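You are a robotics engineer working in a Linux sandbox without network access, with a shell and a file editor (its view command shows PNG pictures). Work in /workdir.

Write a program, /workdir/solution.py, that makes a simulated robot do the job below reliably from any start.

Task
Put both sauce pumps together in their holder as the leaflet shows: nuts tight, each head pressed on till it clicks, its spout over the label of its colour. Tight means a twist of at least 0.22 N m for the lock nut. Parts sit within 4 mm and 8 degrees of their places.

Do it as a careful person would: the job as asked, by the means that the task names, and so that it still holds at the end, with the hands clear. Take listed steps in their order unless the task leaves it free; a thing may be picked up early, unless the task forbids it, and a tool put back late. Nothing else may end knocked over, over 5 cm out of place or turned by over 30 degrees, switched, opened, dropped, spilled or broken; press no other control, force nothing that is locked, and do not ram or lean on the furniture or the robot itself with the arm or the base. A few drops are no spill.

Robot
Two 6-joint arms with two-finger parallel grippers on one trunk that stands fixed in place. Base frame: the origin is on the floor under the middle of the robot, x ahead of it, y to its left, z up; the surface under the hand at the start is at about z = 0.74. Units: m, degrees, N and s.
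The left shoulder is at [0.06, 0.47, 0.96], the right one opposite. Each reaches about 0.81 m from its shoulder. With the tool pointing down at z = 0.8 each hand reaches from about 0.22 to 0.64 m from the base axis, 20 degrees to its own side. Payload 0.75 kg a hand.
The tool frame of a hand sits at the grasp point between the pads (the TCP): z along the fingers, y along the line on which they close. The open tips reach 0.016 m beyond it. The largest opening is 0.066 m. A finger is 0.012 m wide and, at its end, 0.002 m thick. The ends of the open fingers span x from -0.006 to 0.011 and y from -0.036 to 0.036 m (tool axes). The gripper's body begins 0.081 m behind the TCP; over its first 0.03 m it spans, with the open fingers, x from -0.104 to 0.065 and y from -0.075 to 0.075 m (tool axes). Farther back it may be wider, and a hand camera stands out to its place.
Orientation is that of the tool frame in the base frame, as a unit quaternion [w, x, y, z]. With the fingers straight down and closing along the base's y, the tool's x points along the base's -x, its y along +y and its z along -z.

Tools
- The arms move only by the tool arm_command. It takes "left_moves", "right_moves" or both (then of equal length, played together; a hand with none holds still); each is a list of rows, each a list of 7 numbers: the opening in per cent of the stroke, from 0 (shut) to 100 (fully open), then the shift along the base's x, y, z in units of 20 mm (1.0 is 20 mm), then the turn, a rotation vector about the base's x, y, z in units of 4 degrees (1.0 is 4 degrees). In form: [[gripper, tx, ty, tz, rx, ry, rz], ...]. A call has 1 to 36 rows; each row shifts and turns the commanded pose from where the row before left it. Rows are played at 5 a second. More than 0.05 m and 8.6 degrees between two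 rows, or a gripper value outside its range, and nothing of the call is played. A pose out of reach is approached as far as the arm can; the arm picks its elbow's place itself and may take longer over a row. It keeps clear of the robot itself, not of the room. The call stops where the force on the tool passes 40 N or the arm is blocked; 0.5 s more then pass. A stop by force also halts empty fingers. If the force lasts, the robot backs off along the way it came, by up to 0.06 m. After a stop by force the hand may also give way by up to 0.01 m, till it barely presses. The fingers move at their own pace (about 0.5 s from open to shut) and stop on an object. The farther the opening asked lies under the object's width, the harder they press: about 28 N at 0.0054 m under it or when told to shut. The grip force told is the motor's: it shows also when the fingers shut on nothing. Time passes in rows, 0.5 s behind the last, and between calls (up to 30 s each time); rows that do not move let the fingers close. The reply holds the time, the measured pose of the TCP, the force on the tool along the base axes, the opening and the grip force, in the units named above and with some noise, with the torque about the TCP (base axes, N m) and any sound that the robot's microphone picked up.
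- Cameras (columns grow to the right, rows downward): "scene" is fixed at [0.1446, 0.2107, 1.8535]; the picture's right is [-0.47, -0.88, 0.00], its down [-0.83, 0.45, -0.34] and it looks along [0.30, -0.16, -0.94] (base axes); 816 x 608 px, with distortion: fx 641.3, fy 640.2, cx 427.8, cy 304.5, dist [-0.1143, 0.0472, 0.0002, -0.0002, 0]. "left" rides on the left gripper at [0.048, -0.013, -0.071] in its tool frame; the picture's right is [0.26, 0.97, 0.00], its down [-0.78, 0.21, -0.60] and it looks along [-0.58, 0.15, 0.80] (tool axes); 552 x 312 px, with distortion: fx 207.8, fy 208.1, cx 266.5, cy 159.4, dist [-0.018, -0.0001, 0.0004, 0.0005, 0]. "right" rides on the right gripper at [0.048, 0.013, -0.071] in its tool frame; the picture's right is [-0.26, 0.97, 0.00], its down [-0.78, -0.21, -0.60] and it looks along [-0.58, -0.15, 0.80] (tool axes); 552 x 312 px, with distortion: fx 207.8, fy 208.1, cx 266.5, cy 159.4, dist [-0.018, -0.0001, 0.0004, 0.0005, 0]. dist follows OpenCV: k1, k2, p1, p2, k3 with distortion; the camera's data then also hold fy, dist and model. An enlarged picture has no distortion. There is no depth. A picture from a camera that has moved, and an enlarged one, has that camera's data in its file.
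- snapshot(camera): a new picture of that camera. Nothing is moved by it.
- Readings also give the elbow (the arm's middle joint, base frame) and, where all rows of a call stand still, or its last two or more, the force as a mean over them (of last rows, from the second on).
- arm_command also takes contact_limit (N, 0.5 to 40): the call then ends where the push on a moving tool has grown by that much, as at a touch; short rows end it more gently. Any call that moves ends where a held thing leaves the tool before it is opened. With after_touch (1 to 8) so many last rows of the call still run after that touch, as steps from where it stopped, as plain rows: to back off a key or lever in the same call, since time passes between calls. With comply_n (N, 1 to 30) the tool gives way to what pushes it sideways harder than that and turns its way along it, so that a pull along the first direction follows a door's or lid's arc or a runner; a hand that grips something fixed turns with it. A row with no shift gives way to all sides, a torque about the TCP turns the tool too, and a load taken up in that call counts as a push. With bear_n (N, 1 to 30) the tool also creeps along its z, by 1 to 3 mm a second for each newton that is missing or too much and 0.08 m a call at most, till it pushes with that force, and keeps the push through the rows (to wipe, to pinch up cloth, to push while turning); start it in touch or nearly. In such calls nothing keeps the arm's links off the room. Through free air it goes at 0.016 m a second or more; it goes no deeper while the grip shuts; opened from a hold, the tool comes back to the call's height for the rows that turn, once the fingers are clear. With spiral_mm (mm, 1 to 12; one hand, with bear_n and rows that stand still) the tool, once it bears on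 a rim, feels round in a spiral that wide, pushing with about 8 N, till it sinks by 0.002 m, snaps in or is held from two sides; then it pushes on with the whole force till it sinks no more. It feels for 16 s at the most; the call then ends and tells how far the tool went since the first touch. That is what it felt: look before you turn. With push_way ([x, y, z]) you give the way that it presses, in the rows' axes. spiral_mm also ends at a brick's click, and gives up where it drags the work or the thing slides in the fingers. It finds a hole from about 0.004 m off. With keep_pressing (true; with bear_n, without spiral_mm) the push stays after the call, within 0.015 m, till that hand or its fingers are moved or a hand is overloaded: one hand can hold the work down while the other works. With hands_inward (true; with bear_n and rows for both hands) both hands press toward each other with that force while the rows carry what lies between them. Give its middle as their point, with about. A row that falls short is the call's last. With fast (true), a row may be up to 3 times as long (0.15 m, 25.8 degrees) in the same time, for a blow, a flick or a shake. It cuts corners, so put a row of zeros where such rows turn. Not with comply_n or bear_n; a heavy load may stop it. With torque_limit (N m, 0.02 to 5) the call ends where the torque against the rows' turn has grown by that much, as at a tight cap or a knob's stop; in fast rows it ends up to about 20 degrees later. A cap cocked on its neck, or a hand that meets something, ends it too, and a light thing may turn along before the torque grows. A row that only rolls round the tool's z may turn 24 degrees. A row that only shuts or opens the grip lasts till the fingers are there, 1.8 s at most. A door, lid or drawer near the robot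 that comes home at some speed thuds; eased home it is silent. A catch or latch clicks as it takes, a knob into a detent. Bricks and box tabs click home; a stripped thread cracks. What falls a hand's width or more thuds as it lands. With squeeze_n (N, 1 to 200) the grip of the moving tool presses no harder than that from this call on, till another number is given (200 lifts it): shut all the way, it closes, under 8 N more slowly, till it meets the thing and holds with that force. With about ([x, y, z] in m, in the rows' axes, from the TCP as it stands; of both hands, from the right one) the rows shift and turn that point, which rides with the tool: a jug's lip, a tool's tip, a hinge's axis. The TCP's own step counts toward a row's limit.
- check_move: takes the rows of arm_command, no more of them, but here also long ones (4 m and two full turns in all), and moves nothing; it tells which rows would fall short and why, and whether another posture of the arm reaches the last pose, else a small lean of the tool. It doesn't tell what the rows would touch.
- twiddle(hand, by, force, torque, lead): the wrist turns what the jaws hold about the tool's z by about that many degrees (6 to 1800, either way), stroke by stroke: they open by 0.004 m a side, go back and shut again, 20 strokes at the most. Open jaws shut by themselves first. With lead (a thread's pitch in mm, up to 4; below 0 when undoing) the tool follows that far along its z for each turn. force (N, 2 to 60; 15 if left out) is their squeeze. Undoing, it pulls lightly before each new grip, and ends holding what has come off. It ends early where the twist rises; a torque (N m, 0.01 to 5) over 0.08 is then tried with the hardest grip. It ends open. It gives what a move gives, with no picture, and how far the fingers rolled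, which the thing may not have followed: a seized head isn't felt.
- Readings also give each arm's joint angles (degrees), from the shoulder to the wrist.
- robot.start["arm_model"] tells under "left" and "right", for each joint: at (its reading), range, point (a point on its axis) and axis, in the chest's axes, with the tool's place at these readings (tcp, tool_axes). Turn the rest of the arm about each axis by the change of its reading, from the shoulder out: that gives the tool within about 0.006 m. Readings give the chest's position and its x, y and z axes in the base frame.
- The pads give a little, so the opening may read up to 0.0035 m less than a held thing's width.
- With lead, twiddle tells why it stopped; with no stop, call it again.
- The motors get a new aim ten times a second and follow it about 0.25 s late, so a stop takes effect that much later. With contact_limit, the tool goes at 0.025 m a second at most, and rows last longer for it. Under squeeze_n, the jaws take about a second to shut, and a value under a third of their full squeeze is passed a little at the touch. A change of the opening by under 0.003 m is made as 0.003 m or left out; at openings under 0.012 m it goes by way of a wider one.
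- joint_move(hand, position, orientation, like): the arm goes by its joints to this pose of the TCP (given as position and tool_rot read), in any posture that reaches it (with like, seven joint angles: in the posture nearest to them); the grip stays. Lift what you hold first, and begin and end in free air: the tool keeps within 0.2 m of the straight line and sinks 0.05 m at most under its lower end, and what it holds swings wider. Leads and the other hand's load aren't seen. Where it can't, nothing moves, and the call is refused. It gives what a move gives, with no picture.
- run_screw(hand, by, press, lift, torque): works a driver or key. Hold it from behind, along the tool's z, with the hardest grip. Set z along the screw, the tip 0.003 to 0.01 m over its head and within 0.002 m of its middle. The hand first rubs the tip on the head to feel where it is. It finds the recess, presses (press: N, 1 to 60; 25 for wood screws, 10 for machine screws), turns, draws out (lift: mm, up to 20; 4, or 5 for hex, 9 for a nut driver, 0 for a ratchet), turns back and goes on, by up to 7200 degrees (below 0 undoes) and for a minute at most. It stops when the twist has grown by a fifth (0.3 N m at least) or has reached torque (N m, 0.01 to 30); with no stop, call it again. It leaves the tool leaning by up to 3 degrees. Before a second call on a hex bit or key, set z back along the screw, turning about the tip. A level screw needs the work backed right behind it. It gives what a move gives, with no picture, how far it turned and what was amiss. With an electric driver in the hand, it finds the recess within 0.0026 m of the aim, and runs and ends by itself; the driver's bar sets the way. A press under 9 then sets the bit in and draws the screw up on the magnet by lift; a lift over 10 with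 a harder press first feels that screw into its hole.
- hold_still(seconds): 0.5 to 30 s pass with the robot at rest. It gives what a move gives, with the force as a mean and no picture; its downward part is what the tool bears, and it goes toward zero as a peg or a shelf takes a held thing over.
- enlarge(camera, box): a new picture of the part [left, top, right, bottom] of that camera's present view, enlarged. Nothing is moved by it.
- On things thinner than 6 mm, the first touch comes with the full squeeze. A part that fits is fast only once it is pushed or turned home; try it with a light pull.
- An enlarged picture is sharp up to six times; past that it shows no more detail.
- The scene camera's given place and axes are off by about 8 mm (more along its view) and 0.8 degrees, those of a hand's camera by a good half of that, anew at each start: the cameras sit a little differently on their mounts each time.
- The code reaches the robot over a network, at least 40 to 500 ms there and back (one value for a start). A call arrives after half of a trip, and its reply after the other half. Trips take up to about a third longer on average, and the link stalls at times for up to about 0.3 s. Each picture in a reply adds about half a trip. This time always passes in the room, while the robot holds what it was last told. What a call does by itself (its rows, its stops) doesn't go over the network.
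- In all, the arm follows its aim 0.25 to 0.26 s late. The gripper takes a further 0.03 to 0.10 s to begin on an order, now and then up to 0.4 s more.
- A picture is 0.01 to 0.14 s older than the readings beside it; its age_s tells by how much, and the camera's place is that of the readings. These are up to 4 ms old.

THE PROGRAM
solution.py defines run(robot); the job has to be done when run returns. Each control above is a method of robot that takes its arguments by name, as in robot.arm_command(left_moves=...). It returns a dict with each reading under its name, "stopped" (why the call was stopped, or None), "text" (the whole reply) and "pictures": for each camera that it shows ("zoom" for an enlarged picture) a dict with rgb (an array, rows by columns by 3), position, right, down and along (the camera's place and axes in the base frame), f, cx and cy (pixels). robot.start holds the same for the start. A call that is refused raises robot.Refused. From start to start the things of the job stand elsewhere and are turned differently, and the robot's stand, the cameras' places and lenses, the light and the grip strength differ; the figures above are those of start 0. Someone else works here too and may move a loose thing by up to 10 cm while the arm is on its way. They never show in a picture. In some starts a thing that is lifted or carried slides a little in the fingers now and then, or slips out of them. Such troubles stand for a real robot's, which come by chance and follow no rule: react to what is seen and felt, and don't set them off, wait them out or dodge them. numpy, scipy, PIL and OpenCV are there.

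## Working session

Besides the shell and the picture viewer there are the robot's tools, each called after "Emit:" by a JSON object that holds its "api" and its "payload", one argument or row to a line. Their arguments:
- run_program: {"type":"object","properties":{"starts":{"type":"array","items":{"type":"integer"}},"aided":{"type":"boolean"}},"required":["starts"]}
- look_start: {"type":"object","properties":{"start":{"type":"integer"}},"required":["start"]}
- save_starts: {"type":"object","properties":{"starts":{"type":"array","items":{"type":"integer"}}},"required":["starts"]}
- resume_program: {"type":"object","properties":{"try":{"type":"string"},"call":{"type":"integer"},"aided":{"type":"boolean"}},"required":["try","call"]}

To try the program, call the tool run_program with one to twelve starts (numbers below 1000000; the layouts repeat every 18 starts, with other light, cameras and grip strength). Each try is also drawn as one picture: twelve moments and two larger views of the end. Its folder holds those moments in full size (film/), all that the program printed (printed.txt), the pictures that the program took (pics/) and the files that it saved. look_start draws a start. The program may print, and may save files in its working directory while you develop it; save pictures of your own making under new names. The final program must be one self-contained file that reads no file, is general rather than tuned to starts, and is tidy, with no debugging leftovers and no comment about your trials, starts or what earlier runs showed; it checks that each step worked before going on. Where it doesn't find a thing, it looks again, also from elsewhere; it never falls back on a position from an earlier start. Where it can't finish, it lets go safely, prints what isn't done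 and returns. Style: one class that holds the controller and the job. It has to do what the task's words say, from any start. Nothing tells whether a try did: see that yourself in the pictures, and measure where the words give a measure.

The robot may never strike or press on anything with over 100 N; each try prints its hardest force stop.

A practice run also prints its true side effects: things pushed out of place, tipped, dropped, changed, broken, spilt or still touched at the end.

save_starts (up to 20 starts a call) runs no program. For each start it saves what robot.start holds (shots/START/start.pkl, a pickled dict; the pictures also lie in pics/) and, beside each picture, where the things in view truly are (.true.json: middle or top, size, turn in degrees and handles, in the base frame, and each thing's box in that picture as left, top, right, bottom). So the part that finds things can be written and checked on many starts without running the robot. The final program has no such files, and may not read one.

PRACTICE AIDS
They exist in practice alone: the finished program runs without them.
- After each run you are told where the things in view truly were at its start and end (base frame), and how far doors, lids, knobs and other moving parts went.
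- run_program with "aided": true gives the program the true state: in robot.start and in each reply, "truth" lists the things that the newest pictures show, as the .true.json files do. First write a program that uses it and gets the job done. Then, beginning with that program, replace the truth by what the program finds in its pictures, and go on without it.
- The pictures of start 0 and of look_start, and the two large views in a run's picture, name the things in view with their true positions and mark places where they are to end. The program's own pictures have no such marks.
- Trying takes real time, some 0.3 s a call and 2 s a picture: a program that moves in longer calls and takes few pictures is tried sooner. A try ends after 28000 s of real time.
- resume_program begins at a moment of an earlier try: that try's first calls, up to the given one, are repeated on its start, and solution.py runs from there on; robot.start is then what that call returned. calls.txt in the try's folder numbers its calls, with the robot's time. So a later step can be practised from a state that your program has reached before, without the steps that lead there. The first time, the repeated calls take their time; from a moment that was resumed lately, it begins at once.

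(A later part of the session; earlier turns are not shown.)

```bash
cd /workdir && cat src/c_vision.py
```

```text
# ---------------------------------------------------------------- pictures
# A view holds an undistorted picture, its lens, its camera's pose T and the pixels behind fingers.

def camera_pose(picture):
    axes = np.array([picture[key] for key in ('right', 'down', 'along')]).T
    return pose(picture['position'], Rotation.from_matrix(axes).as_matrix())


def new_view(picture):
    rgb = np.ascontiguousarray(picture['rgb'], np.uint8)
    return Record(rgb=rgb, image=rgb.astype(np.float32), size=np.array(rgb.shape[1::-1]), f=picture['f'],
                  centre=np.array([picture['cx'], picture['cy']]) - .5, T=camera_pose(picture),
                  blind=np.zeros(rgb.shape[:2], np.uint8), maps={})


def project(view, P):
    c = (P - view.T[:3, 3]) @ view.T[:3, :3]
    return view.centre + view.f * c[..., :2] / np.maximum(c[..., 2:], 1e-4)


def pixels(view, uv):
    i = np.clip(np.round(uv), 0, view.size - 1).astype(int)
    return i[..., 1], i[..., 0]


def shows(view, uv, border=3):
    return ((uv >= border) & (uv < view.size - 1 - border)).all(-1) & (view.blind[pixels(view, uv)] == 0)


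def across(view, P, D):
    """Directions in the picture at right angles to the edges."""
    d = unit(project(view, P + 1e-4 * D) - project(view, P))
    return np.stack([d[..., 1], -d[..., 0]], -1)


def blank_out(view, corners, margin):
    """Mark the outline of a convex body as blind."""
    depth = apply(inv(view.T), corners)[:, 2]
    if depth.min() > .003:
        hull = cv2.convexHull(np.clip(project(view, corners), -2e4, 2e4).astype(np.int32))
        cv2.fillConvexPoly(view.blind, hull, 1)
        cv2.polylines(view.blind, [hull], True, 1, 3 + int(2 * margin * view.f / depth.max()))


def colour_map(view, name):
    """How well each pixel has the named colour, from 0 to 1."""
    if name not in view.maps:
        hue, rich, bright = cv2.split(cv2.cvtColor(view.image / 255, cv2.COLOR_RGB2HSV))
        dark = bright < .42 * np.percentile(bright[view.blind == 0], 70)
        bands = {'red': (-20, 11, .55), 'orange': (9, 32, .62), 'yellow': (33, 62, .6), 'green': (85, 170, .35),
                 'blue': (-170, -125, .3)}
        masks = {key: ((hue - low) % 360 < high - low) & (rich > least) & (bright > .12)
                 for key, (low, high, least) in bands.items()}
        masks['pale'] = ~np.any(list(masks.values()), 0) & ~dark
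        masks['black'] = dark
        view.maps.update({key: cv2.GaussianBlur(mask.astype(np.float32), (0, 0), 1) for key, mask in masks.items()})
    return view.maps[name]


def filled(view, T):
    """A coarser view in which the wires of a spring near T run together into a plain patch."""
    foot, top = project(view, apply(T, [UP * .01, UP * .05]))
    width = view.f * .024 / norm(apply(T, UP * .03) - view.T[:3, 3])

    def stroke(share):
        half = int(share * norm(top - foot) / 2) + 1
        end = np.round(half * unit(top - foot)).astype(int)
        return cv2.line(np.zeros((2 * half + 1,) * 2, np.uint8), (half - end).tolist(), (half + end).tolist(), 1)
    wires = abs(view.image - cv2.medianBlur(view.rgb, max(5, int(width / 4) | 1))).max(2)
    wires = cv2.GaussianBlur(wires, (0, 0), .7)
    patch = np.clip(wires / (4 * np.median(wires) + 3) - .5, 0, 1)
    patch = cv2.morphologyEx(cv2.morphologyEx(patch, cv2.MORPH_CLOSE, stroke(.22)), cv2.MORPH_OPEN, stroke(.5))
    k = 1 + int(width / 45)
    size = view.size // k
    patch = cv2.resize(100 * patch[:size[1] * k, :size[0] * k], size.tolist(), interpolation=cv2.INTER_AREA)
    return Record(image=cv2.merge([patch] * 3), size=size, f=view.f / k, centre=(view.centre + .5) / k - .5, T=view.T,
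                  blind=view.blind[k // 2::k, k // 2::k][:size[1], :size[0]], maps={})


def edge_maps(view, blur):
    """For each of 12 directions, how near each pixel is to an edge across that direction."""
    if blur not in view.maps:
        smooth = cv2.GaussianBlur(view.image, (0, 0), 1.)
        gx, gy = cv2.Sobel(smooth, -1, 1, 0) / 8, cv2.Sobel(smooth, -1, 0, 1) / 8
        xx, xy, yy = (gx * gx).sum(2), (gx * gy).sum(2), (gy * gy).sum(2)
        angle, size = .5 * np.arctan2(2 * xy, xx - yy), np.sqrt(xx + yy)
        x, y = np.meshgrid(*[np.arange(n, dtype=np.float32) for n in view.size])
        c, s = np.cos(angle), np.sin(angle)
        crest = (size >= cv2.remap(size, x + c, y + s, 1)) & (size >= cv2.remap(size, x - c, y - s, 1))
        crest &= view.blind == 0
        floor = 2.5 * np.percentile(size, 35) + .5
        maps = np.zeros((12, *size.shape), np.uint8)
        for k in range(12):
            along = crest & (np.abs(np.cos(angle - k * np.pi / 12)) > .965)
            for level in (1, 2.5):
                far = cv2.distanceTransform((~(along & (size > level * floor))).astype(np.uint8), cv2.DIST_L2, 3)
                maps[k] += (127 * np.exp(-.5 * np.minimum(far / blur, 9) ** 2)).astype(np.uint8)
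        view.maps[blur] = maps
    return view.maps[blur]


def agreement(view, uv, n, blur):
    """How well edges lie under the pixels uv, across the directions n, and which of these pixels show."""
    k = np.round(np.arctan2(n[..., 1], n[..., 0]) * 12 / np.pi).astype(int) % 12
    seen = shows(view, uv)
    return edge_maps(view, blur)[(k, *pixels(view, uv))] / 254 * seen, seen


def crossings(view, uv, n, reach):
    """Offsets and weights of the edges met along the directions n through the pixels uv."""
    s = np.arange(-reach - 3, reach + 3.1, .5)
    t = np.stack([-n[:, 1], n[:, 0]], 1)
    profile = 0
    for side in (-1.5, -.5, .5, 1.5):
        at = ((uv + side * t)[:, None] + s[:, None] * n[:, None]).astype(np.float32)
        profile = profile + cv2.remap(view.image, at, None, cv2.INTER_LINEAR, borderMode=cv2.BORDER_REPLICATE) / 4
    x = np.arange(-5, 6)
    kernel = x * np.exp(-.5 * (x / 1.6) ** 2)
    slope = norm(cv2.filter2D(profile, -1, (2 * kernel / (kernel @ x))[None]))
    a, b, c = slope[:, 4:-6], slope[:, 5:-5], slope[:, 6:-4]
    offset = s[5:-5] + .25 * np.clip((a - c) / np.minimum(a - 2 * b + c, -1e-6), -1, 1)
    floor = min(2.5 * np.percentile(slope, 25) + .5, 5.)
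    weight = np.where((b >= a) & (b > c) & (b > floor), np.sqrt(b / (b + 8 * floor)), 0)
    return offset, weight * shows(view, uv[:, None] + s[5:-5, None] * n[:, None], 1)


def flow(view, P, pivot):
    """How the pixels of the points P move with a shift and a turn about pivot."""
    c = apply(inv(view.T), P)
    g = np.concatenate([np.tile(np.eye(2), (len(P), 1, 1)), -c[:, :2, None] / c[:, 2:, None]], 2)
    g = view.f / c[:, 2:, None] * g @ view.T[:3, :3].T
    return np.concatenate([g, np.cross((P - pivot)[:, None], g)], 2)


def settle(view, trace, pivot, spread, step, widths):
    """Draw the edges given by trace(motion) onto those of the picture, beginning at step.

    spread is the covariance of the shift and turn about pivot before this picture."""
    prior = np.linalg.inv(spread)
    for width in widths:
        P, D = trace(about(pivot, step))
        keep = shows(view, project(view, P))
        if keep.sum() < 8:
            return None
        P, D = P[keep], D[keep]
        n = across(view, P, D)
        J = np.einsum('ni,nij->nj', n, flow(view, P, pivot + step[:3]))
        offset, weight = crossings(view, project(view, P), n, np.ceil(2.5 * width + 1))
        change, trust = np.zeros(6), min(1., 40 / len(J)) / width ** 2
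        for _ in range(6):
            miss = offset - (J @ change)[:, None]
            w = weight * np.exp(-.5 * (miss / width) ** 2)
            w /= w.sum(1, keepdims=True) + .12
            H = trust * J.T * w.sum(1) @ J + prior
            change = change + np.linalg.solve(H, trust * J.T @ (w * miss).sum(1) - prior @ (step + change))
        step = step + change
    near = (weight * np.exp(-.5 * (miss / (1.2 * width)) ** 2)).max(1)
    return Record(step=step, spread=np.linalg.inv(H), count=len(J), support=np.minimum(near / .45, 1).mean(),
                  surprise=np.sqrt(step @ prior @ step))


def fit(view, trace, pivot, spread):
    """Try many placings within spread, settle the likeliest few and give the best of them."""
    P, D = trace(np.eye(4))
    keep = shows(view, project(view, P))
    if keep.sum() < 8:
        return None
    thin = slice(None, None, 1 + keep.sum() // 150)
    P, D = P[keep][thin], D[keep][thin]
    uv, n, J = project(view, P), across(view, P, D), flow(view, P, pivot)
    root, chance = np.linalg.cholesky(spread), np.random.default_rng(0)
    blur = 2. if np.sqrt(((J @ root) ** 2).sum(2).mean()) < 8 else 4.
    draws = np.r_[np.zeros((1, 6)), 1.3 * chance.standard_normal((2500, 6))]
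    for scatter in (.35, .12, 0):
        value, seen = agreement(view, uv + np.einsum('nij,kj->kni', J @ root, draws), n, blur)
        merit = (value + .25 * ~seen).mean(1) - .004 * (draws ** 2).sum(1)
        draws = draws[np.argsort(-merit)[:40]]
        if scatter:
            draws = np.r_[draws, np.repeat(draws, 20, 0) + scatter * chance.standard_normal((800, 6))]
    starts = []
    for step in draws @ root.T:
        if len(starts) < 3 and all(norm(J @ (step - other)).mean() > blur for other in starts):
            starts.append(step)
    results = [settle(view, trace, pivot, spread, step, (blur, 1.5, 1., .7)) for step in starts]
    return max(filter(None, results), key=lambda r: r.support - .004 * r.surprise ** 2, default=None)


def scan(views, shape, area, z, others=(), spacing=.002, blur=1.5):
    """Places and turns in area (x0, x1, y0, y1) where the upright model suits the views, best first."""
    yaws = np.arange(0, shape.period, shape.stride) if shape.period else [0.]
    tile = np.arange(-.024 + spacing / 2, .024, spacing)
    tile = np.stack(np.meshgrid(tile, tile, [0.]), -1).reshape(-1, 3)
    found = []
    for x in np.arange(area[0] + .024, area[1] + .024, .048):
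        for y in np.arange(area[2] + .024, area[3] + .024, .048):
            shifts = tile[tinted(views, shape.spots[:1], pose((x, y, z)), tile) > .45]
            for yaw in yaws if len(shifts) else ():
                T = pose((x, y, z), yaw=yaw)
                merit = matched(views, shape, T, shifts, others, blur) * tinted(views, shape.spots, T, shifts) ** .5
                found.append((merit.max(), pose(shifts[merit.argmax()]) @ T))
    best = []
    for merit, T in sorted(found, key=lambda item: -item[0]):
        if len(best) < 8 and all(norm(T[:3, 3] - other[:3, 3]) > .016 for _, other in best):
            best.append((merit, T))
    return best


def tinted(views, spots, T, shifts=np.zeros((1, 3))):
    """For each shift of the model, the share of its spots that have their colour in the views."""
    good, count = np.zeros(len(shifts)) + 1e-9, 0
    for view in views:
        for colour, points in spots:
            uv = project(view, apply(T, points) + shifts[:, None])
            seen = shows(view, uv)
            good, count = good + (colour_map(view, colour)[pixels(view, uv)] * seen).sum(1), count + seen.sum(1)
    return good / (count + 1) if spots else good + 1


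def matched(views, shape, T, shifts=np.zeros((1, 3)), others=(), blur=1.5, unseen=0.):
    """For each shift of the model, the share of its edges that the views bear out."""
    good, count = np.zeros(len(shifts)), 0
    for view in views:
        P, D = edges(shape, T, view.T[:3, 3], others, shape.sunk - 1e-6)
        thin = slice(None, None, 1 + len(P) // 90)
        P, D = P[thin], D[thin]
        if len(P) and shows(view, project(view, P)).any():
            value, seen = agreement(view, project(view, P + shifts[:, None]), across(view, P, D), blur)
            good, count = good + value.sum(1) / len(P), count + seen.mean(1)
    return (good + .3 * unseen) / (count + .3)




def floor_under(views, T, shape):
    """The height of what the model at T stands on: the trays are blue."""
    radius = .04 if shape.period == np.pi / 2 else .022
    return TRAY if tinted(views, spots('blue', radius + .015, 0, 16), T)[0] > .3 else TABLE
```

```bash
cd /workdir && cat src/d_ctl.py
```

```text
# ---------------------------------------------------------------- the controller and the job

REACH = .598
STRAY = np.square([.0015] * 3 + [.3 * DEG] * 3)
SAGGING = [1, 2, 4]
BAND = np.array([.22, .75, .65, .22, .3, .3]) * DEG
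FINEST_STEP = np.array([.015, .03, .05, .08, .06, .15]) * DEG
SURVEY = ((.28, .36, 1.03, 0, 5), (.42, .38, 1.03, -5, 10), (.44, .30, 1.01, 20, 28), (.40, .16, 1.03, 25, 12),
          (.36, .10, 1.02, 55, 18), (.27, .16, 1.02, 60, 5), (.36, .20, 1.02, -45, 8))


class PumpFitter:
    """Sees, moves and does the job."""

    def __init__(self, robot):
        self.robot = robot
        self.doubt = np.zeros((0, 0))
        self.things = []
        self.left, self.right = self.new_arm('left', 1), self.new_arm('right', -1)
        self.read(robot.start)

    # ------------------------------------------------------------ what is known, and how well

    def new_slot(self, sigmas):
        first = len(self.doubt)
        self.doubt = block_diag(self.doubt, np.diag(np.square(sigmas)))
        return np.arange(first, len(self.doubt))

    def new_arm(self, name, side):
        start = self.robot.start
        given, picture = start['arm_model'][name], start['pictures'][name]
        chest = pose(start['chest position'], Rotation.from_matrix(np.array(start['chest axes']).T).as_matrix())
        tool = chest @ pose(given['tcp'], Rotation.from_matrix(np.array(given['tool_axes']).T).as_matrix())
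        rest, mount = np.array(given['at'])[JOINTS] * DEG, inv(tool) @ camera_pose(picture)
        return Record(name=name, side=side, tool=tool, rest=rest, q=rest, lens=picture, given_mount=mount,
                      points=apply(chest, np.array(given['point'])[JOINTS]),
                      axes=unit(np.array(given['axis'])[JOINTS] @ chest[:3, :3].T),
                      offsets=np.zeros(6), offset_slot=self.new_slot([2.2 * DEG] * 6),
                      sag=np.zeros(6), sag_slot=self.new_slot([.2 * DEG] * 3),
                      mount=mount, mount_slot=self.new_slot([.003, .003, .008] + [.5 * DEG] * 3),
                      stray=np.eye(4), stray_slot=self.new_slot(np.sqrt(STRAY)),
                      lag=np.zeros(6), width=.066, opening=.066, load=None)

    def new_thing(self, kind, T):
        thing = Record(kind=kind, shape=MODELS[kind], T=T, slot=self.new_slot([0] * 6), arm=None, seated=False)
        self.things.append(thing)
        return thing

    def reset(self, slot, variances, keep=0.):
        self.doubt[slot] *= keep
        self.doubt[:, slot] *= keep
        self.doubt[slot, slot] += variances

    def suppose(self, thing, T, across, up, tilt, spin):
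        """Take the thing to be at T, give or take so much, whatever was known of it."""
        thing.T = T if thing.arm is None else inv(self.tool(thing.arm)) @ T
        self.loosen(thing, across, up, tilt, spin, 0.)

    def loosen(self, thing, across, up=0., tilt=0., spin=0., keep=1.):
        self.reset(thing.slot, np.square([across, across, up, tilt, tilt, spin * bool(thing.shape.period)]), keep)

    def forget_stray(self, arm, keep=0.):
        """The part of an arm's error that no constant explains fades as its posture changes."""
        arm.stray = small(keep * gap(arm.stray, np.eye(4)))
        self.reset(arm.stray_slot, (1 - keep ** 2) * STRAY, keep)

    def remember(self):
        return self.doubt.copy(), [(item, dict(vars(item))) for item in (self.left, self.right, *self.things)]

    def recall(self, memory):
        self.doubt = memory[0].copy()
        for item, state in memory[1]:
            vars(item).update(state)

    def correct(self, change):
        for arm in (self.left, self.right):
            arm.offsets = arm.offsets + change[arm.offset_slot]
            arm.sag = arm.sag + change[arm.sag_slot] @ np.eye(6)[SAGGING]
            arm.mount = arm.mount @ small(change[arm.mount_slot])
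            arm.stray = arm.stray @ small(change[arm.stray_slot])
        for thing in self.things:
            thing.T = thing.T @ small(change[thing.slot])

    def bias(self, arm, q):
        return arm.offsets + arm.sag * loads(arm, q)

    def tool(self, arm, q=None):
        """Where the tool truly is."""
        q = arm.q if q is None else q
        return chain(arm, q + self.bias(arm, q))[0] @ arm.stray

    def where(self, thing):
        return thing.T if thing.arm is None else self.tool(thing.arm) @ thing.T

    def tool_sway(self, arm, q, pivot):
        """How the tool's pose, taken about pivot, depends on all the unknowns."""
        T, points, axes = chain(arm, q + self.bias(arm, q))
        J = np.zeros((6, len(self.doubt)))
        J[:, arm.offset_slot] = jacobian(points, axes, pivot)
        J[:, arm.sag_slot] = (J[:, arm.offset_slot] * loads(arm, q))[:, SAGGING]
        J[:, arm.stray_slot] = lever(T, pivot)
        return J

    def seen_sway(self, arm, q, thing, pivot):
        """The same for a thing's pose as the arm's camera sees it."""
        J = -self.tool_sway(arm, q, pivot)
        J[:, arm.mount_slot] = -lever(self.tool(arm, q) @ arm.mount, pivot)
        J[:, thing.slot] = lever(self.where(thing), pivot)
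        return J if thing.arm is None else J + self.tool_sway(thing.arm, thing.arm.q, pivot)

    # ------------------------------------------------------------ seeing

    def other(self, arm):
        return self.left if arm is self.right else self.right

    def photograph(self, arm, points=None, finest=.00018):
        """A picture by the arm's camera, enlarged round the points if there are any."""
        lens = arm.lens
        size = np.array(lens['rgb'].shape[1::-1], float)
        low, high = np.zeros(2), size
        if points is not None:
            c = apply(inv(self.tool(arm) @ arm.mount), points)
            slope = np.clip(c[:, :2] / np.maximum(c[:, 2:], .01), -1.4, 1.4)
            uv = lens['f'] * slope * (1 + lens['dist'][0] * norm(slope)[:, None] ** 2) + [lens['cx'], lens['cy']]
            share = max((np.ptp(uv, axis=0) / size).max(), finest * lens['f'] / np.median(c[:, 2]), 1 / 6)
            half = size * min(share, 1) / 2
            middle = np.clip((uv.min(0) + uv.max(0)) / 2, half, size - half)
            low, high = middle - half, middle + half
        reply = self.robot.enlarge(camera=arm.name, box=[int(round(v)) for v in (*low, *high)])
        view = new_view(reply['pictures']['zoom'])
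        self.moved(arm, solve(arm, view.T @ inv(arm.given_mount), arm.q))
        view.arm, view.q = arm, arm.q
        self.place_view(view)
        for hand in (self.left, self.right):
            for corners in finger_hulls(hand.width):
                blank_out(view, apply(self.tool(hand), corners), .0006 if hand is arm else .002)
        return view

    def place_view(self, view):
        view.T = self.tool(view.arm, view.q) @ view.arm.mount
        return view

    def bodies(self, but=()):
        return [(thing.shape, self.where(thing)) for thing in self.things if all(thing is not t for t in but)]

    def measure(self, view, thing):
        """Fit the thing in the view, within what is known of both."""
        T, eye = self.where(thing), self.place_view(view).T[:3, 3]
        floor = thing.shape.sunk - 1e-6 if thing.arm is None and not thing.seated else -1.
        P, _ = edges(thing.shape, T, eye, floor=floor)
        if not len(P):
            return None
        pivot, size, rough = P.mean(0), norm(P - P.mean(0)).max() + .001, thing.shape.rough
        others = [(shape, F) for shape, F in self.bodies([thing]) if not unhidden(P, eye, [(shape, F)]).all()]
        J, way = self.seen_sway(view.arm, view.q, thing, pivot), pivot - eye
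        blur = block_diag(np.outer(way, way) * (.004 + .7 * rough / size) ** 2 + np.eye(3) * rough ** 2,
                          np.eye(3) * (rough / size + .001) ** 2)
        before = J @ self.doubt @ J.T + blur
        view = filled(view, T) if thing.shape.wiry else view
        result = fit(view, lambda M: edges(thing.shape, M @ T, eye, others, floor), pivot, before)
        if result is None or result.count < 12 or result.surprise > 5:
            return None
        result.J, result.before, result.merit = J, before, result.support - .006 * result.surprise ** 2
        return result

    def sight(self, view, thing, slack=None, least=.6):
        """Fit the thing in the view and learn from a good fit. Gives the share of its edges that show.

        Where the fit is doubtful, try also whether the thing has moved by as much as slack."""
        result = self.measure(view, thing)
        if slack is not None and (result is None or result.merit < .88):
            known = self.doubt.copy()
            self.loosen(thing, *slack)
            if thing.arm is not view.arm:
                self.reset(view.arm.stray_slot, 2 * STRAY, 1.)
            moved = self.measure(view, thing)
            if moved and moved.count >= 25 and moved.merit > (max(result.merit + .05, least) if result else least):
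                log('      moved', thing.kind, result and (round(result.support, 2), round(result.surprise, 1)))
                result = moved
            else:
                self.doubt = known
        self.last_fit = result
        if result is None:
            return 0.
        if result.support >= least:
            gain = np.linalg.solve(result.before, result.J @ self.doubt).T
            self.correct(gain @ result.step)
            self.doubt -= gain @ (result.before - result.spread) @ gain.T
        return result.support

    def find_mount(self, arm):
        """Learn where the camera sits from the outline of its own fingers."""
        fingers = self.new_thing('holder', np.eye(4))
        fingers.arm, fingers.shape = arm, fingers_model(arm.width)
        corners = apply(self.tool(arm), fingers.shape.wires[:, :3])
        for points in (None, corners):
            view = self.photograph(arm, points)
            view.blind[:] = 0
            level = np.percentile(view.image.max(2), 75)
            view.image = np.minimum(view.image, .5 * level) * 200 / level
            self.sight(view, fingers)
        self.things.remove(fingers)

    # ------------------------------------------------------------ moving

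    def moved(self, arm, q):
        self.forget_stray(arm, np.exp(-norm((q - arm.q)[:5]) / (50 * DEG)))
        arm.lag, arm.q = arm.lag - (q - arm.q), q

    def read(self, reply):
        """Take in a reply. Position, orientation and joint angles are each rounded, so use all three."""
        weights = np.r_[[1 / .00005] * 3, [1 / (.035 * DEG)] * 9]
        for arm in (self.left, self.right):
            w, *xyz = reply[arm.name + '_tool_rot']
            T = pose(reply[arm.name + '_position'], Rotation.from_quat([*xyz, w]).as_matrix())
            q = np.array(reply[arm.name + '_joint angles'])[JOINTS] * DEG
            F, points, axes = chain(arm, q)
            J = np.r_[jacobian(points, axes, F[:3, 3]), np.eye(6)] * weights[:, None]
            self.moved(arm, q + np.linalg.lstsq(J, np.r_[gap(T, F), np.zeros(6)] * weights, rcond=None)[0])
            arm.width = reply[arm.name + '_grip_width']
        self.reply = reply

    def joints_for(self, arm, G, q):
        """The readings at which the tool is truly at G."""
        true = solve(arm, G @ inv(arm.stray), q + self.bias(arm, q))
        return true - self.bias(arm, true - self.bias(arm, q))

    def play(self, arm, aims, rest=1, **options):
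        """Lead the arm's command through the joint angles aims."""
        rows, last = [], chain(arm, arm.q + arm.lag)[0]
        grip = float(np.clip(arm.opening / .066 * 100, 0, 100))
        for q in aims:
            T = chain(arm, q)[0]
            step, last = gap(T, last), T
            n = int(max(norm(step[:3]) / .048, norm(step[3:]) / (8.3 * DEG))) + 1
            rows += [[grip, *(step[:3] / .02 / n).tolist(), *(step[3:] / (4 * DEG) / n).tolist()]] * n
        rows += [[grip, 0, 0, 0, 0, 0, 0]] * rest
        if len(aims):
            arm.lag = aims[-1] - arm.q
        for first in range(0, len(rows), 36):
            self.read(self.robot.arm_command(**{arm.name + '_moves': rows[first:first + 36]}, **options))
            if self.reply['stopped']:
                log('STOP', self.reply['stopped'], self.reply['text'][:300])
                arm.lag = np.zeros(6)
                break

    def path_to(self, arm, goal, q, pace, least=4):
        """Joint angles along the straight way from q to the true tool pose goal, easing in and out."""
        T, path = self.tool(arm, q), [q]
        miss = gap(goal, T)
        n = max(least, int(1.5 * max(norm(miss[:3]), norm(miss[3:]) * .3) / pace) + 1)
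        for s in np.arange(1, n + 1) / n:
            path.append(self.joints_for(arm, between(T, goal, s * s * (3 - 2 * s)), path[-1]))
        return path[1:]

    def follow(self, arm, path, trust=1., **options):
        """Take the joints along the path.

        A joint moves only when its command leads it by its friction band, so the command is given
        that lead on the way and loses it at the end. What the joints then fall short by is put
        down to the lead, as far as trust says; it has to be 0 where something may be touched."""
        path = np.array([arm.q, *path])
        path = np.where(abs(path - arm.q).max(0) > FINEST_STEP, path, arm.q)
        aims, lead = [], arm.lag
        for before, q in zip(path, path[1:]):
            way = np.sign(q - before) * (abs(q - before) > 1e-6)
            new = np.where(way != 0, way * BAND, lead)
            if norm(new - lead) > DEG and norm(q - before) < 2 * DEG:
                aims.append(before + new)
            lead = new
            aims.append(q + lead)
        self.play(arm, aims + [q + lead, q + lead, q], rest=0, **options)
        arm.lag = arm.lag * (1 - trust * (abs(path - path[0]).max(0) > 0))

    def glide(self, arm, *goals, pace=.04, **options):
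        """Go straight from one true tool pose to the next."""
        path = [arm.q]
        for goal in goals:
            path += self.path_to(arm, goal, path[-1], pace)
        self.follow(arm, path[1:], **options)

    def approach(self, arm, G, height=.005, **options):
        """Come down to G with each joint from the same side as ever, so that its errors repeat."""
        q = self.joints_for(arm, G, arm.q)
        high = self.joints_for(arm, raised(G, height), q)
        way = np.where(abs(q - high) > 10 * DEG * height, np.sign(q - high), 1)
        back = high - way * .3 * DEG
        high = np.where(way * (q - high) < 0, q, high)
        path = [arm.q + (back - arm.q) * s for s in (.3, .8, 1)] + [back + (high - back) * s for s in (.5, 1)]
        self.follow(arm, path + [high + (q - high) * s for s in (.35, .7, .9, 1)], **options)
```

```bash
cd /workdir && cat src/e_job.py src/e2_job.py
```

```text
    # ------------------------------------------------------------ finding the things

    def parking(self, arm):
        return aimed((.33, .40 * arm.side, 1.04), 0, 10 * DEG)

    def survey_views(self):
        views = []
        for arm in (self.left, self.right):
            self.glide(arm, self.parking(arm))
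        for arm in (self.left, self.right):
            self.find_mount(arm)
            for x, y, z, yaw, tilt in SURVEY:
                self.glide(arm, aimed((x, y * arm.side, z), -yaw * DEG * arm.side, tilt * DEG))
                views.append(self.photograph(arm))
            self.glide(arm, self.parking(arm))
        return views

    def study(self, views, things, first=None):
        """Fit the things in pictures taken earlier. Gives the supports, picture by picture."""
        if first is not None:
            views = sorted(views, key=lambda view: (view.arm is not first.arm, norm(view.q - first.q)))
        supports = []
        for view in views:
            self.forget_stray(view.arm)
            supports.append([self.sight(view, thing) for thing in things])
            self.forget_stray(view.arm)
        return np.array(supports)

    def find_holder(self, views):
        holder = self.holder = self.new_thing('holder', np.eye(4))
        central = [view for view in views if shows(view, project(view, np.array([.45, .03, .8])), 30)] or views
        guesses = [(merit, T, view) for view in central[:6]
                   for merit, T in scan([view], holder.shape, (.33, .60, -.12, .17), TABLE, (), .006, 4.)[:1]]
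        before, results = self.remember(), []
        for _, T, view in sorted(guesses, key=lambda guess: -guess[0])[:4]:
            for yaw in (0, np.pi):
                self.recall(before)
                self.suppose(holder, T @ pose(yaw=yaw), .02, .0005, .001, 5 * DEG)
                total = self.study(views, [holder], view).sum()
                front = matched([self.place_view(v) for v in views], DRIP_TRAY, holder.T, others=self.bodies(), unseen=.4)
                results.append((total + 5 * front[0], self.remember()))
                log('holder', total, front, holder.T[:3, 3] * 1000, bearing(holder.T[:, 0]) / DEG)
        self.recall(max(results, key=lambda result: result[0])[1])

    def find_parts(self, kind, count, views):
        big = kind in ('jar', 'cover')
        views = [self.place_view(view) for view in views if view.arm is (self.left if big else self.right)]
        area = (.24, .68, .14, .58) if big else (.24, .68, -.60, -.12)
        found = []
        for merit, T in scan(views, MODELS[kind], area, TRAY, self.bodies(), .004 if big else .002, 2.5 if big else 1.5):
            if len(found) < count and clearance(apply(T, [[0, 0, .006], [0, 0, .014]]), self.bodies()) > .01:
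                found.append(self.new_thing(kind, T))
                T[2, 3] = floor_under(views, T, MODELS[kind])
                self.suppose(found[-1], T, .004, .0004, .2 * DEG, MODELS[kind].stride if MODELS[kind].period else 0)
                log(kind, merit, self.study(views, found[-1:]).T, found[-1].T[:3, 3] * 1000)
        return found

    def survey(self):
        views = self.survey_views()
        self.find_holder(views)
        self.parts = {kind: self.find_parts(kind, 1 if 'head' in kind else 2, views) for kind in
                      ('jar', 'cover', 'barrel', 'nut', 'ball', 'collar', 'red head', 'yellow head', 'plunger', 'spring')}
        return views

    # ------------------------------------------------------------ ways through the room

    def radial(self, arm, point):
        return bearing(point - arm.points[1])

    def room(self, arm, G, width=None, but=()):
        """How near the hand at G, with what it holds, comes to anything."""
        points = [hand_points(arm.opening if width is None else width)]
        if arm.load is not None:
            points.append(apply(arm.load.T, shape_points(arm.load.shape)))
        return clearance(apply(G, np.concatenate(points)), self.bodies([*but, arm.load]))

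    def strain(self, arm, G):
        """A cost that grows as G nears the end of the arm's reach or twists its wrist."""
        far = stretch(arm, G)
        twist = wrap(bearing(G[:3, 1]) - np.pi / 2 - self.radial(arm, G[:3, 3]))
        return (max(far - .56, 0) / .03) ** 2 + 100 * (far > REACH) + (twist / (60 * DEG)) ** 2 + (twist / (85 * DEG)) ** 8

    def within_reach(self, arm, G):
        way = apply(G, [0, 0, -.2]) - arm.points[1]
        return pose(-unit(way * [1, 1, 0]) * 1.1 * max(norm(way) - REACH, 0)) @ G

    def travel(self, arm, G, **options):
        """Go to G, over whatever is in the way."""
        F = self.tool(arm)
        ends = [F, G]
        for z in np.arange(min(F[2, 3], G[2, 3]), 1.13, .015):
            ends = [self.within_reach(arm, raised(T, max(z - T[2, 3], 0))) for T in (F, G)]
            n = 2 + int(norm(gap(G, F) * [1, 1, 1, .2, .2, .2]) / .02)
            if all(self.room(arm, between(*ends, s)) > min(.025, .1 * n * min(s, 1 - s) * .2) for s in np.arange(1, n) / n):
                break
        stations = [T for T, near in zip(ends, (F, G)) if norm(gap(T, near)) > .002]
        self.glide(arm, *stations, G, **options)

    def settle_at(self, arm, goal, tolerance, height=.005, tries=5, tip=np.eye(4)):
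        """Bring the tool to goal() till its point tip is off by less than tolerance, or twice that in height."""
        for attempt in range(tries):
            miss = gap(goal() @ tip, self.tool(arm) @ tip)
            if max(norm(miss[:2]), abs(miss[2]) / 2, norm(miss[3:]) * .05) < tolerance:
                return True
            self.approach(arm, goal(), height, trust=.9 if norm(miss[:3]) > .002 else .6)
        return False

    def set_grip(self, arm, opening, **options):
        """Open or shut the fingers and wait till they rest."""
        arm.opening = opening
        self.play(arm, [], rest=3 + 3 * ('squeeze_n' in options), **options)
        for _ in range(4 * (opening == 0)):
            before = arm.width
            self.play(arm, [])
            if abs(arm.width - before) < .0004:
                break

    # ------------------------------------------------------------ looking at the work

    def look(self, arm, things, points=None, margin=.012):
        """Take a picture of the things and fit them. Gives their supports."""
        if points is None:
            points = np.concatenate([apply(self.where(thing), shape_points(thing.shape)) for thing in things])
        view = self.photograph(arm, (points[:, None] + margin * np.r_[np.eye(3), -np.eye(3)]).reshape(-1, 3))
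        supports = []
        for thing in things:
            before = self.where(thing)
            supports.append(self.sight(view, thing, SLIDE if thing.arm is arm else STILL if thing.arm else NUDGE))
            log('   look', self.robot.n, arm.name, thing.kind, '%.2f' % supports[-1], gap(self.where(thing), before) * S, self.last_fit and 'n%d s%.1f' % (self.last_fit.count, self.last_fit.surprise))
        save(self, view)
        return supports

    def watch(self, arm, point, across):
        """Have the arm's camera look at point, as nearly at right angles to the bearing across as may be."""
        def cost(G):
            eye = (G @ arm.mount)[:3, 3]
            rays = point + np.outer(np.linspace(.15, .6, 10), eye - point)
            blocked = max(.03 - clearance(rays + UP * .005, self.bodies([self.other(arm).load])), 0) / .01
            return (self.strain(arm, G) + 4 * np.cos(bearing(point - eye) - across) ** 2 + blocked
                    + 100 * (self.room(arm, G, .066) < .025))
        poses = []
        for yaw in self.radial(arm, point) + np.arange(-50, 51, 10) * DEG:
            for rise in (15 * DEG, 25 * DEG, 35 * DEG):
                G = aimed(point, yaw, 55 * DEG - rise)
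                poses.append((raised(pose(-.3 * np.cos(rise) * heading(yaw)) @ G, .3 * np.sin(rise))
                              @ pose(-arm.mount[:3, 3]), rise))
        G = min(poses, key=lambda item: cost(item[0]) + item[1])[0]
        if norm(gap(G, self.tool(arm)) * [1, 1, 1, .2, .2, .2]) > .02:
            arm.opening = .066
            self.travel(arm, G)

    # ------------------------------------------------------------ taking and setting in

    def holds(self, arm, part):
        """Tool poses, in the part's frame, at which it may be taken, each with a cost."""
        way = WAYS[part.kind]
        tilts = np.array(way.tilts) * DEG
        if part.kind == 'jar':
            return [(pose(yaw=k * np.pi / 2) @ aimed((0, side * .0443, way.height), 0, tilt, way.depth), abs(tilt - tilts[0]) * 3)
                    for k in range(4) for side in (-1, 1) for tilt in tilts]
        return [(aimed(UP * way.height, yaw, tilt, way.depth) @ pose((-.002, 0, 0)), abs(tilt - tilts[0]) * 3)
                for yaw in np.arange(0, 360, 15) * DEG for tilt in tilts]

    def seat(self, kind, pump):
        """Where the part's frame is as it just meets its seat."""
        way = WAYS[kind]
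        if kind == 'jar':
            return self.holder.T @ pose((pump.x, 0, way.mouth))
        return pump.parts[way.on].T @ pose(UP * way.mouth)

    def turns(self, kind):
        return np.arange(0, 2 * np.pi, np.pi / 2 if kind in ('jar', 'cover') else 10 * DEG)

    def placing(self, arm, part, pump, hold):
        """The best turn about the seat's axis for setting the part in with that hold, and its cost."""
        way, seat, options = WAYS[part.kind], self.seat(part.kind, pump), []
        for yaw in self.turns(part.kind):
            G = seat @ pose(yaw=yaw) @ hold
            cost = max(self.strain(arm, raised(G, .012)), self.strain(arm, raised(G, -way.travel)))
            if cost < 20:
                others = self.bodies([part, *pump.parts.values(), self.holder])
                gap_left = clearance(apply(raised(G, -way.travel), hand_points(way.gape)), others)
                cost += (max(.02 - gap_left, 0) / .006) ** 2
            options.append((cost, yaw))
        return min(options)

    def choose_hold(self, arm, part, pump):
        way, options = WAYS[part.kind], []
        for hold, cost in self.holds(arm, part):
            G = part.T @ hold
            cost += max(self.strain(arm, G), self.strain(arm, raised(G, .06)))
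            if cost < 20:
                gap_left = min(self.room(arm, raised(G, up), way.gape, [part]) for up in (0, .03))
                options.append((cost + (max(.015 - gap_left, 0) / .005) ** 2, hold))
        options = sorted(options, key=lambda option: option[0])[:30]
        cost, hold = min(((cost + self.placing(arm, part, pump, hold)[0], hold) for cost, hold in options), key=lambda option: option[0])
        log('  hold cost %.1f tilt %.0f' % (cost, 180 - lean(hold) / DEG))
        return hold

    def pick(self, arm, part, pump):
        way = WAYS[part.kind]
        hold = self.choose_hold(arm, part, pump)
        arm.opening = way.gape
        self.travel(arm, raised(part.T @ hold, .04))
        self.loosen(part, .002, 0, 0, 2 * DEG)
        self.look(arm, [part])
        self.glide(arm, raised(part.T @ hold, .02), raised(part.T @ hold, .008))
        self.look(arm, [part])
        self.settle_at(arm, lambda: part.T @ hold, way.grasp)
        log('  at grasp', gap(self.tool(arm), part.T @ hold) * S)
        self.set_grip(arm, 0, squeeze_n=way.squeeze)
        log('  shut', arm.width, self.reply[arm.name + '_finger_force'], gap(self.tool(arm), part.T @ hold) * S)
        T = part.T
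        part.arm, arm.load = arm, part
        self.suppose(part, T, .0015, .001, 2 * DEG, 2 * DEG)
        self.glide(arm, raised(self.tool(arm), .035), pace=.015)
        log('  lifted', arm.width)
        self.look(arm, [part])
        if part.kind == 'ball':
            middle = apply(part.T, UP * .008)
            frames = [pose(middle, aimed(middle, 0, tilt * DEG)[:3, :3].T) @ pose(UP * -.008) for tilt in (25, 30, 35, 40)]
            part.T = min(frames, key=lambda T: self.placing(arm, part, pump, inv(T))[0] - 3 * lean(T))
            self.loosen(part, .001, .001, keep=0.)

    def joint_points(self, part, pump):
        """Points that a picture of the part over its seat has to hold."""
        radius = .06 if part.kind in ('jar', 'cover') else .022
        rim = apply(self.seat(part.kind, pump), spots('', radius, -.025)[0][1])
        return np.r_[apply(self.where(part), shape_points(part.shape)), rim]

    def base_of(self, kind, pump):
        return self.holder if kind == 'jar' else pump.parts[WAYS[kind].on]

    def bring(self, arm, part, pump):
        """Carry the held part over its seat. Gives the tool pose as a function of its height over it."""
        yaw = self.placing(arm, part, pump, inv(part.T))[1]

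        def goal(height):
            seat = self.seat(part.kind, pump)
            return pose(seat[:3, 3] + UP * height, yaw=bearing(seat[:, 0]) + yaw) @ inv(part.T)
        self.watch(self.other(arm), self.seat(part.kind, pump)[:3, 3] + UP * .01, bearing(goal(0)[:3, 1]) - np.pi / 2)
        self.travel(arm, goal(.018))
        return goal

    def line_up(self, arm, part, pump, goal, above=.005):
        way, helper, base = WAYS[part.kind], self.other(arm), self.base_of(part.kind, pump)
        self.loosen(base, .0007, .0001, .05 * DEG, .3 * DEG)
        for attempt in range(3):
            self.loosen(part, .0005, .0007, .5 * DEG, .5 * DEG)
            known = goal(0)
            self.look(arm, [part, base], self.joint_points(part, pump))
            self.look(helper, [base, part], self.joint_points(part, pump))
            change = gap(goal(0) @ part.T, known @ part.T)
            log('  off', gap(self.tool(arm) @ part.T, goal(above) @ part.T) * S, 'change', change * S)
            self.settle_at(arm, lambda: goal(above), way.fit, tip=part.T)
            if norm(change[:3]) < 2.5 * way.fit:
                break

    def let_go(self, arm, part, pump, T):
        self.set_grip(arm, WAYS[part.kind].gape)
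        part.arm, arm.load, part.seated = None, None, True
        self.suppose(part, T, .0015, .002, .5 * DEG, 1.5 * DEG)
        pump.parts[part.kind] = part

    def set_in(self, arm, part, pump):
        way, helper, base = WAYS[part.kind], self.other(arm), self.base_of(part.kind, pump)
        goal = self.bring(arm, part, pump)
        for attempt in range(3):
            self.line_up(arm, part, pump, goal, .012 if part.kind == 'spring' else .005)
            log('  lined', gap(self.tool(arm) @ part.T, goal(.005) @ part.T) * S)
            if not way.travel:
                break
            self.approach(arm, goal(-.009), .013, trust=0)
            log('  entered', gap(self.tool(arm) @ part.T, goal(0) @ part.T) * S, self.reply[arm.name + '_force'])
            self.loosen(part, .0007, .001, 1 * DEG, .5 * DEG)
            self.look(helper, [part], self.joint_points(part, pump))
            depth = gap(self.where(part), self.seat(part.kind, pump))
            log('  depth', depth * S)
            if depth[2] < -.0035:
                break
            self.glide(arm, goal(.012))
        else:
            raise RuntimeError('not in')
        if way.travel:
            self.glide(arm, goal(-way.travel), pace=.015, trust=0)
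            log('  down', gap(self.tool(arm) @ part.T, goal(-way.travel) @ part.T) * S, self.reply[arm.name + '_force'])
            self.look(helper, [part], self.joint_points(part, pump))
        self.let_go(arm, part, pump, raised(goal(0) @ part.T, -way.rest))
        log('  text', [l for l in self.reply['text'].split('\n') if 'ound' in l or 'hear' in l], [k for k in self.reply if 'ound' in k])
        self.glide(arm, raised(self.tool(arm), .04))
        for eye in (helper, arm):
            self.look(eye, [base, part], self.joint_points(part, pump))
        log('  seated', gap(part.T, self.seat(part.kind, pump)) * S)

    def prepare(self):
        self.survey()
        self.pumps = [Record(x=x, colour=colour, parts={}) for x, colour in ((-.06, 'red'), (.06, 'yellow'))]
        self.pumps.sort(key=lambda pump: -norm(apply(self.holder.T, (pump.x, 0, 0)) - self.right.points[1]))

    def fit_part(self, kind, pump):
        arm = self.left if kind in ('jar', 'cover') else self.right
        part = min((p for p in self.parts[kind] if not p.seated), key=lambda p: norm(p.T[:2, 3] - arm.points[1][:2]))
        if norm(self.tool(self.other(arm))[:2, 3] - self.holder.T[:2, 3]) < .2:
            self.travel(self.other(arm), self.parking(self.other(arm)))
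        self.pick(arm, part, pump)
        self.set_in(arm, part, pump)


def way(on, mouth, travel, rest, height, depth, gape, squeeze, grasp, fit, tilts=(25, 20, 30, 35, 40)):
    return Record(**locals())


SLIDE = (.003, .005, 4 * DEG, 3 * DEG)
STILL = (.0005, .0005, 1 * DEG, .5 * DEG)
NUDGE = (.002, .0005, .3 * DEG, 2 * DEG)
WAYS = {
    'jar': way('holder', .095, .083, .083, .102, .004, .02, 200, .0015, .0015, (20, 10, 30, 40)),
    'cover': way('jar', .11, .011, .009, .023, .01, .06, 200, .0012, .001),
    'barrel': way('cover', .031, .11, .117, .1215, .008, .056, 200, .0012, .001),
    'ball': way('barrel', .126, 0, .11, .008, .0155, .03, 10, .0006, .0012, (0,)),
    'spring': way('barrel', .126, .028, .1, .05, .008, .04, 10, .001, .001),
    'plunger': way('barrel', .126, .036, .038, .085, .006, .026, 200, .001, .001),
    'nut': way('plunger', .079, .05, .055, .016, .01, .066, 200, .0012, .0006),
    'collar': way('plunger', .1, .03, .058, .008, .013, .04, 200, .0008, .0006),
}
```

```bash
cd /workdir && cat src/dev.py src/x.py src/sv.py; cat t1.py m.sh; ls runs; du -sh runs; df -h . | tail -1; nproc; free -g
```

```text
import pickle, os, time, sys, traceback
np.set_printoptions(precision=2, suppress=True, linewidth=200)
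class Counter:
    def __init__(s, robot):
        s._r = robot; s.n = 0; s.start = robot.start; s.Refused = robot.Refused; s.truth = robot.start.get('truth')
    def __getattr__(s, k):
        f = getattr(s._r, k)
        def g(**kw):
            s.n += 1
            r = f(**kw)
            if r.get('truth') is not None: s.truth = r['truth']
            return r
        return g
def slim(view):
    return Record(**{k: v for k, v in vars(view).items() if k not in ('image', 'maps')})
def fat(view):
    view.image = view.rgb.astype(np.float32); view.maps = {}; return view
LOG = None
def log(*a):
    global LOG
    if LOG is None: LOG = open('log.txt', 'a')
    print(*a, file=LOG, flush=True)
def dump(job, name, **extra):
    d = {k: v for k, v in vars(job).items() if k != 'robot'}
    d['reply'] = {k: v for k, v in job.reply.items() if k != 'pictures'}
    pickle.dump((d, extra), open(name, 'wb'))
def load(name, robot=None):
    d, extra = pickle.load(open(name, 'rb'))
    job = PumpFitter.__new__(PumpFitter); vars(job).update(d); job.robot = robot
    for t in job.things: t.shape = MODELS[t.kind]
    return job, extra
def drawn(job, view, things=None, scale=2, flip=True):
    job.place_view(view)
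    im = cv2.resize(view.rgb, None, fx=scale, fy=scale, interpolation=cv2.INTER_CUBIC)
    for t in (job.things if things is None else things):
        P, D = edges(t.shape, job.where(t), view.T[:3, 3], job.bodies([t]))
        if not len(P): continue
        uv = project(view, P); n = across(view, P, D); ok = shows(view, uv, 0)
        for p, m in zip((uv[ok] + .5) * scale - .5, n[ok]):
            d = np.array([-m[1], m[0]]) * 1.2
            cv2.line(im, tuple(np.round((p - d) * 16).astype(int)), tuple(np.round((p + d) * 16).astype(int)), (255, 0, 255), 1, cv2.LINE_AA, 4)
    return im[::-1, ::-1].copy() if flip else im
S = np.array([1e3, 1e3, 1e3, 57.3, 57.3, 57.3])
def save(job, view):
    os.makedirs('o', exist_ok=True)
    cv2.imwrite('o/%03d.jpg' % job.robot.n, drawn(job, view, scale=1.5)[:, :, ::-1], [1, 92])
    v = slim(view); v.blind = np.packbits(v.blind)
    dump(job, 'o/%03d.pkl' % job.robot.n, view=v)
def shot(name):
    job, e = load(name); v = e['view']; v.blind = np.unpackbits(v.blind)[:v.size.prod()].reshape(v.size[::-1])
    return job, job.place_view(fat(v))
def begin(robot, ckpt):
    if ckpt is None:
        return PumpFitter(Counter(robot))
    job, e = load('/workdir/runs/' + ckpt, Counter(robot)); job.robot.n = e['n']
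    return job
def mark(job, name):
    dump(job, name + '.pkl', n=job.robot.n); log('== mark', name, 'call', job.robot.n, 't %.0f' % job.reply['t'], time.strftime('%H:%M:%S'))
def truth(job, *names):
    for t in job.robot.truth or []:
        if not names or any(n in t['name'] for n in names): log('   truth', t['name'], t['centre'], t['yaw'], t['tilt'], t['foot_top_z'])
def tr(job, tag, *names):
    log(tag, [(t['centre'], t['yaw'], t['tilt'], t['foot_top_z'][0]) for n in names for t in job.robot.truth if n in t['name'] and t['centre'][1] > .02 and t['centre'][1] < .15], job.reply['right_wrist_torque'], job.reply['right_force'], job.reply['stopped'], [l for l in job.reply['text'].split('\n') if 'heard' in l])
def run(robot):
    job = begin(robot, '025_start0/collar0.pkl'); arm = job.right
    WAYS['collar'] = way('plunger', .1, .03, .058, .009, .0145, .04, 200, .0008, .0006)
    WAYS['red head'] = way('plunger', .1, .0, .0, .019, .012, .056, 200, .001, .0006)
    try:
        pump = job.pumps[0]
        head = job.parts['red head'][0]; log('head', head.T[:3, 3], bearing(head.T[:, 0]) / DEG)
        PumpFitter.holds = lambda self, arm, part: [(aimed(UP * .019, yaw, tilt * DEG, .012) @ pose((-.002, 0, 0)), 0) for yaw in np.r_[-40:41:10, 140:221:10] * DEG for tilt in (30, 35)]
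        job.pick(arm, head, pump)
        goal = job.bring(arm, head, pump)
        job.line_up(arm, head, pump, goal); mark(job, 'headlined')
        pts = np.r_[job.joint_points(head, pump), [apply(pump.parts['barrel'].T, UP * .1)]]
        job.approach(arm, goal(-.007), .012, trust=0); tr(job, 'entered', 'head', 'plunger')
        for eye in (job.left, arm): job.look(eye, [head, pump.parts['plunger']], pts)
        job.look(job.left, [pump.parts['nut']], pts)
        for F in (4, 8, 12, 16, 20, 25, 30):
            job.play(arm, [], rest=5, bear_n=F, push_way=[0, 0, -1], comply_n=2); arm.lag = np.zeros(6)
            tr(job, 'F %d %s' % (F, job.where(head)[:3, 3] * 1000), 'head', 'plunger', 'holder'); log(job.reply['text'].split('\n')[0][:200])
            if 'click' in job.reply['text']: break
        job.look(job.left, [head], pts)
        job.glide(arm, goal(-.008), pace=.015); tr(job, 'up', 'head', 'plunger')
        job.set_grip(arm, .056); head.arm = arm.load = None; head.T = goal(-.008) @ head.T
        job.glide(arm, raised(job.tool(arm), .04)); job.loosen(head, .002, .004, .02, .05); job.look(job.left, [head], pts); tr(job, 'end', 'head', 'plunger')
    except Exception:
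        log(traceback.format_exc())
def run(robot):
    job = begin(robot, None); log('begin', time.strftime('%H:%M:%S'), os.getpid())
    views = job.survey_views()
    log('end', time.strftime('%H:%M:%S'), job.reply['t'], job.robot.n)
    dump(job, 'views.pkl', views=[slim(v) for v in views], n=job.robot.n, truth=robot.start.get('truth'), truth2=job.robot.truth)
import core
from core import *
from mont import mont
NAMES={'jar':'square sauce jar','cover':'jar cover','barrel':'pump barrel','plunger':'pump plunger','spring':'return spring','ball':'valve ball','collar':'portion collar','nut':'lock nut','red head':'red pump head','yellow head':'yellow pump head','holder':'sauce pump holder'}
core.log=(lambda *a: print(*a)) if '-v' in sys.argv else (lambda *a: None)
for name in [a for a in sys.argv[1:] if a[0]!='-']:
    job,e=load(name); views=[fat(v) for v in e['views']]; t0=time.process_time()
    job.survey_views=lambda: views
    job.survey(); out=[]
    for t in job.things:
        tr=[x for x in e['truth']+e['truth2'] if x['name']==NAMES[t.kind]]
        P=apply(t.T,(0,-.027,0)) if t.kind=='holder' else t.T[:3,3]
        if tr:
            x=min(tr,key=lambda x:norm(np.array(x['centre'][:2])-P[:2])); d=(np.r_[x['centre'][:2],x['foot_top_z'][0]]-P)*1e3
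            out.append('%s[%.0f %.0f %.0f%s]'%(t.kind[:3],*d,' y%.0f'%wrap(x['yaw']-bearing(t.T[:,0])/DEG,t.shape.period/DEG) if t.shape.period else '') if norm(d)<30 else '%s(%.3f %.3f)?'%(t.kind[:3],*P[:2]))
        else: out.append('%s(%.3f %.3f %.3f y%.0f)'%(t.kind[:3],*P,bearing(t.T[:,0])/DEG))
    print(name,'%.0fs'%(time.process_time()-t0),len(out),' '.join(out))
    if '-p' in sys.argv: mont([drawn(job,views[i]) for i in (8,9)],'v/a.png',1,1)
#!/bin/bash
# m.sh run cols scale n n n...
r=$(ls -d /workdir/runs/$1* | head -1); c=$2; s=$3; shift 3
f=""; for n in "$@"; do f="$f $r/o/$(printf %03d $n).jpg"; done
python3 /workdir/mont.py /workdir/v/a.png $c $s $f
001_start0
004_start0
005_start0
006_start0
007_start0
007_start7
008_start0
009_start0
010_start0
011_start0
012_start0
012_start21
013_start21
014_start21
015_start21
016_start21
017_start0
018_start0
019_start0
020_start0
021_start1
021_start11
021_start14
021_start3
021_start4
021_start8
022_start0
023_start0
024_start0
025_start0
026_start0
1.2G	runs
/dev/vda        252G  2.7G   79G   4% /
2
               total        used        free      shared  buff/cache   available
Mem:               3           0           3           0           0           3
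Swap:              0           0           0
```

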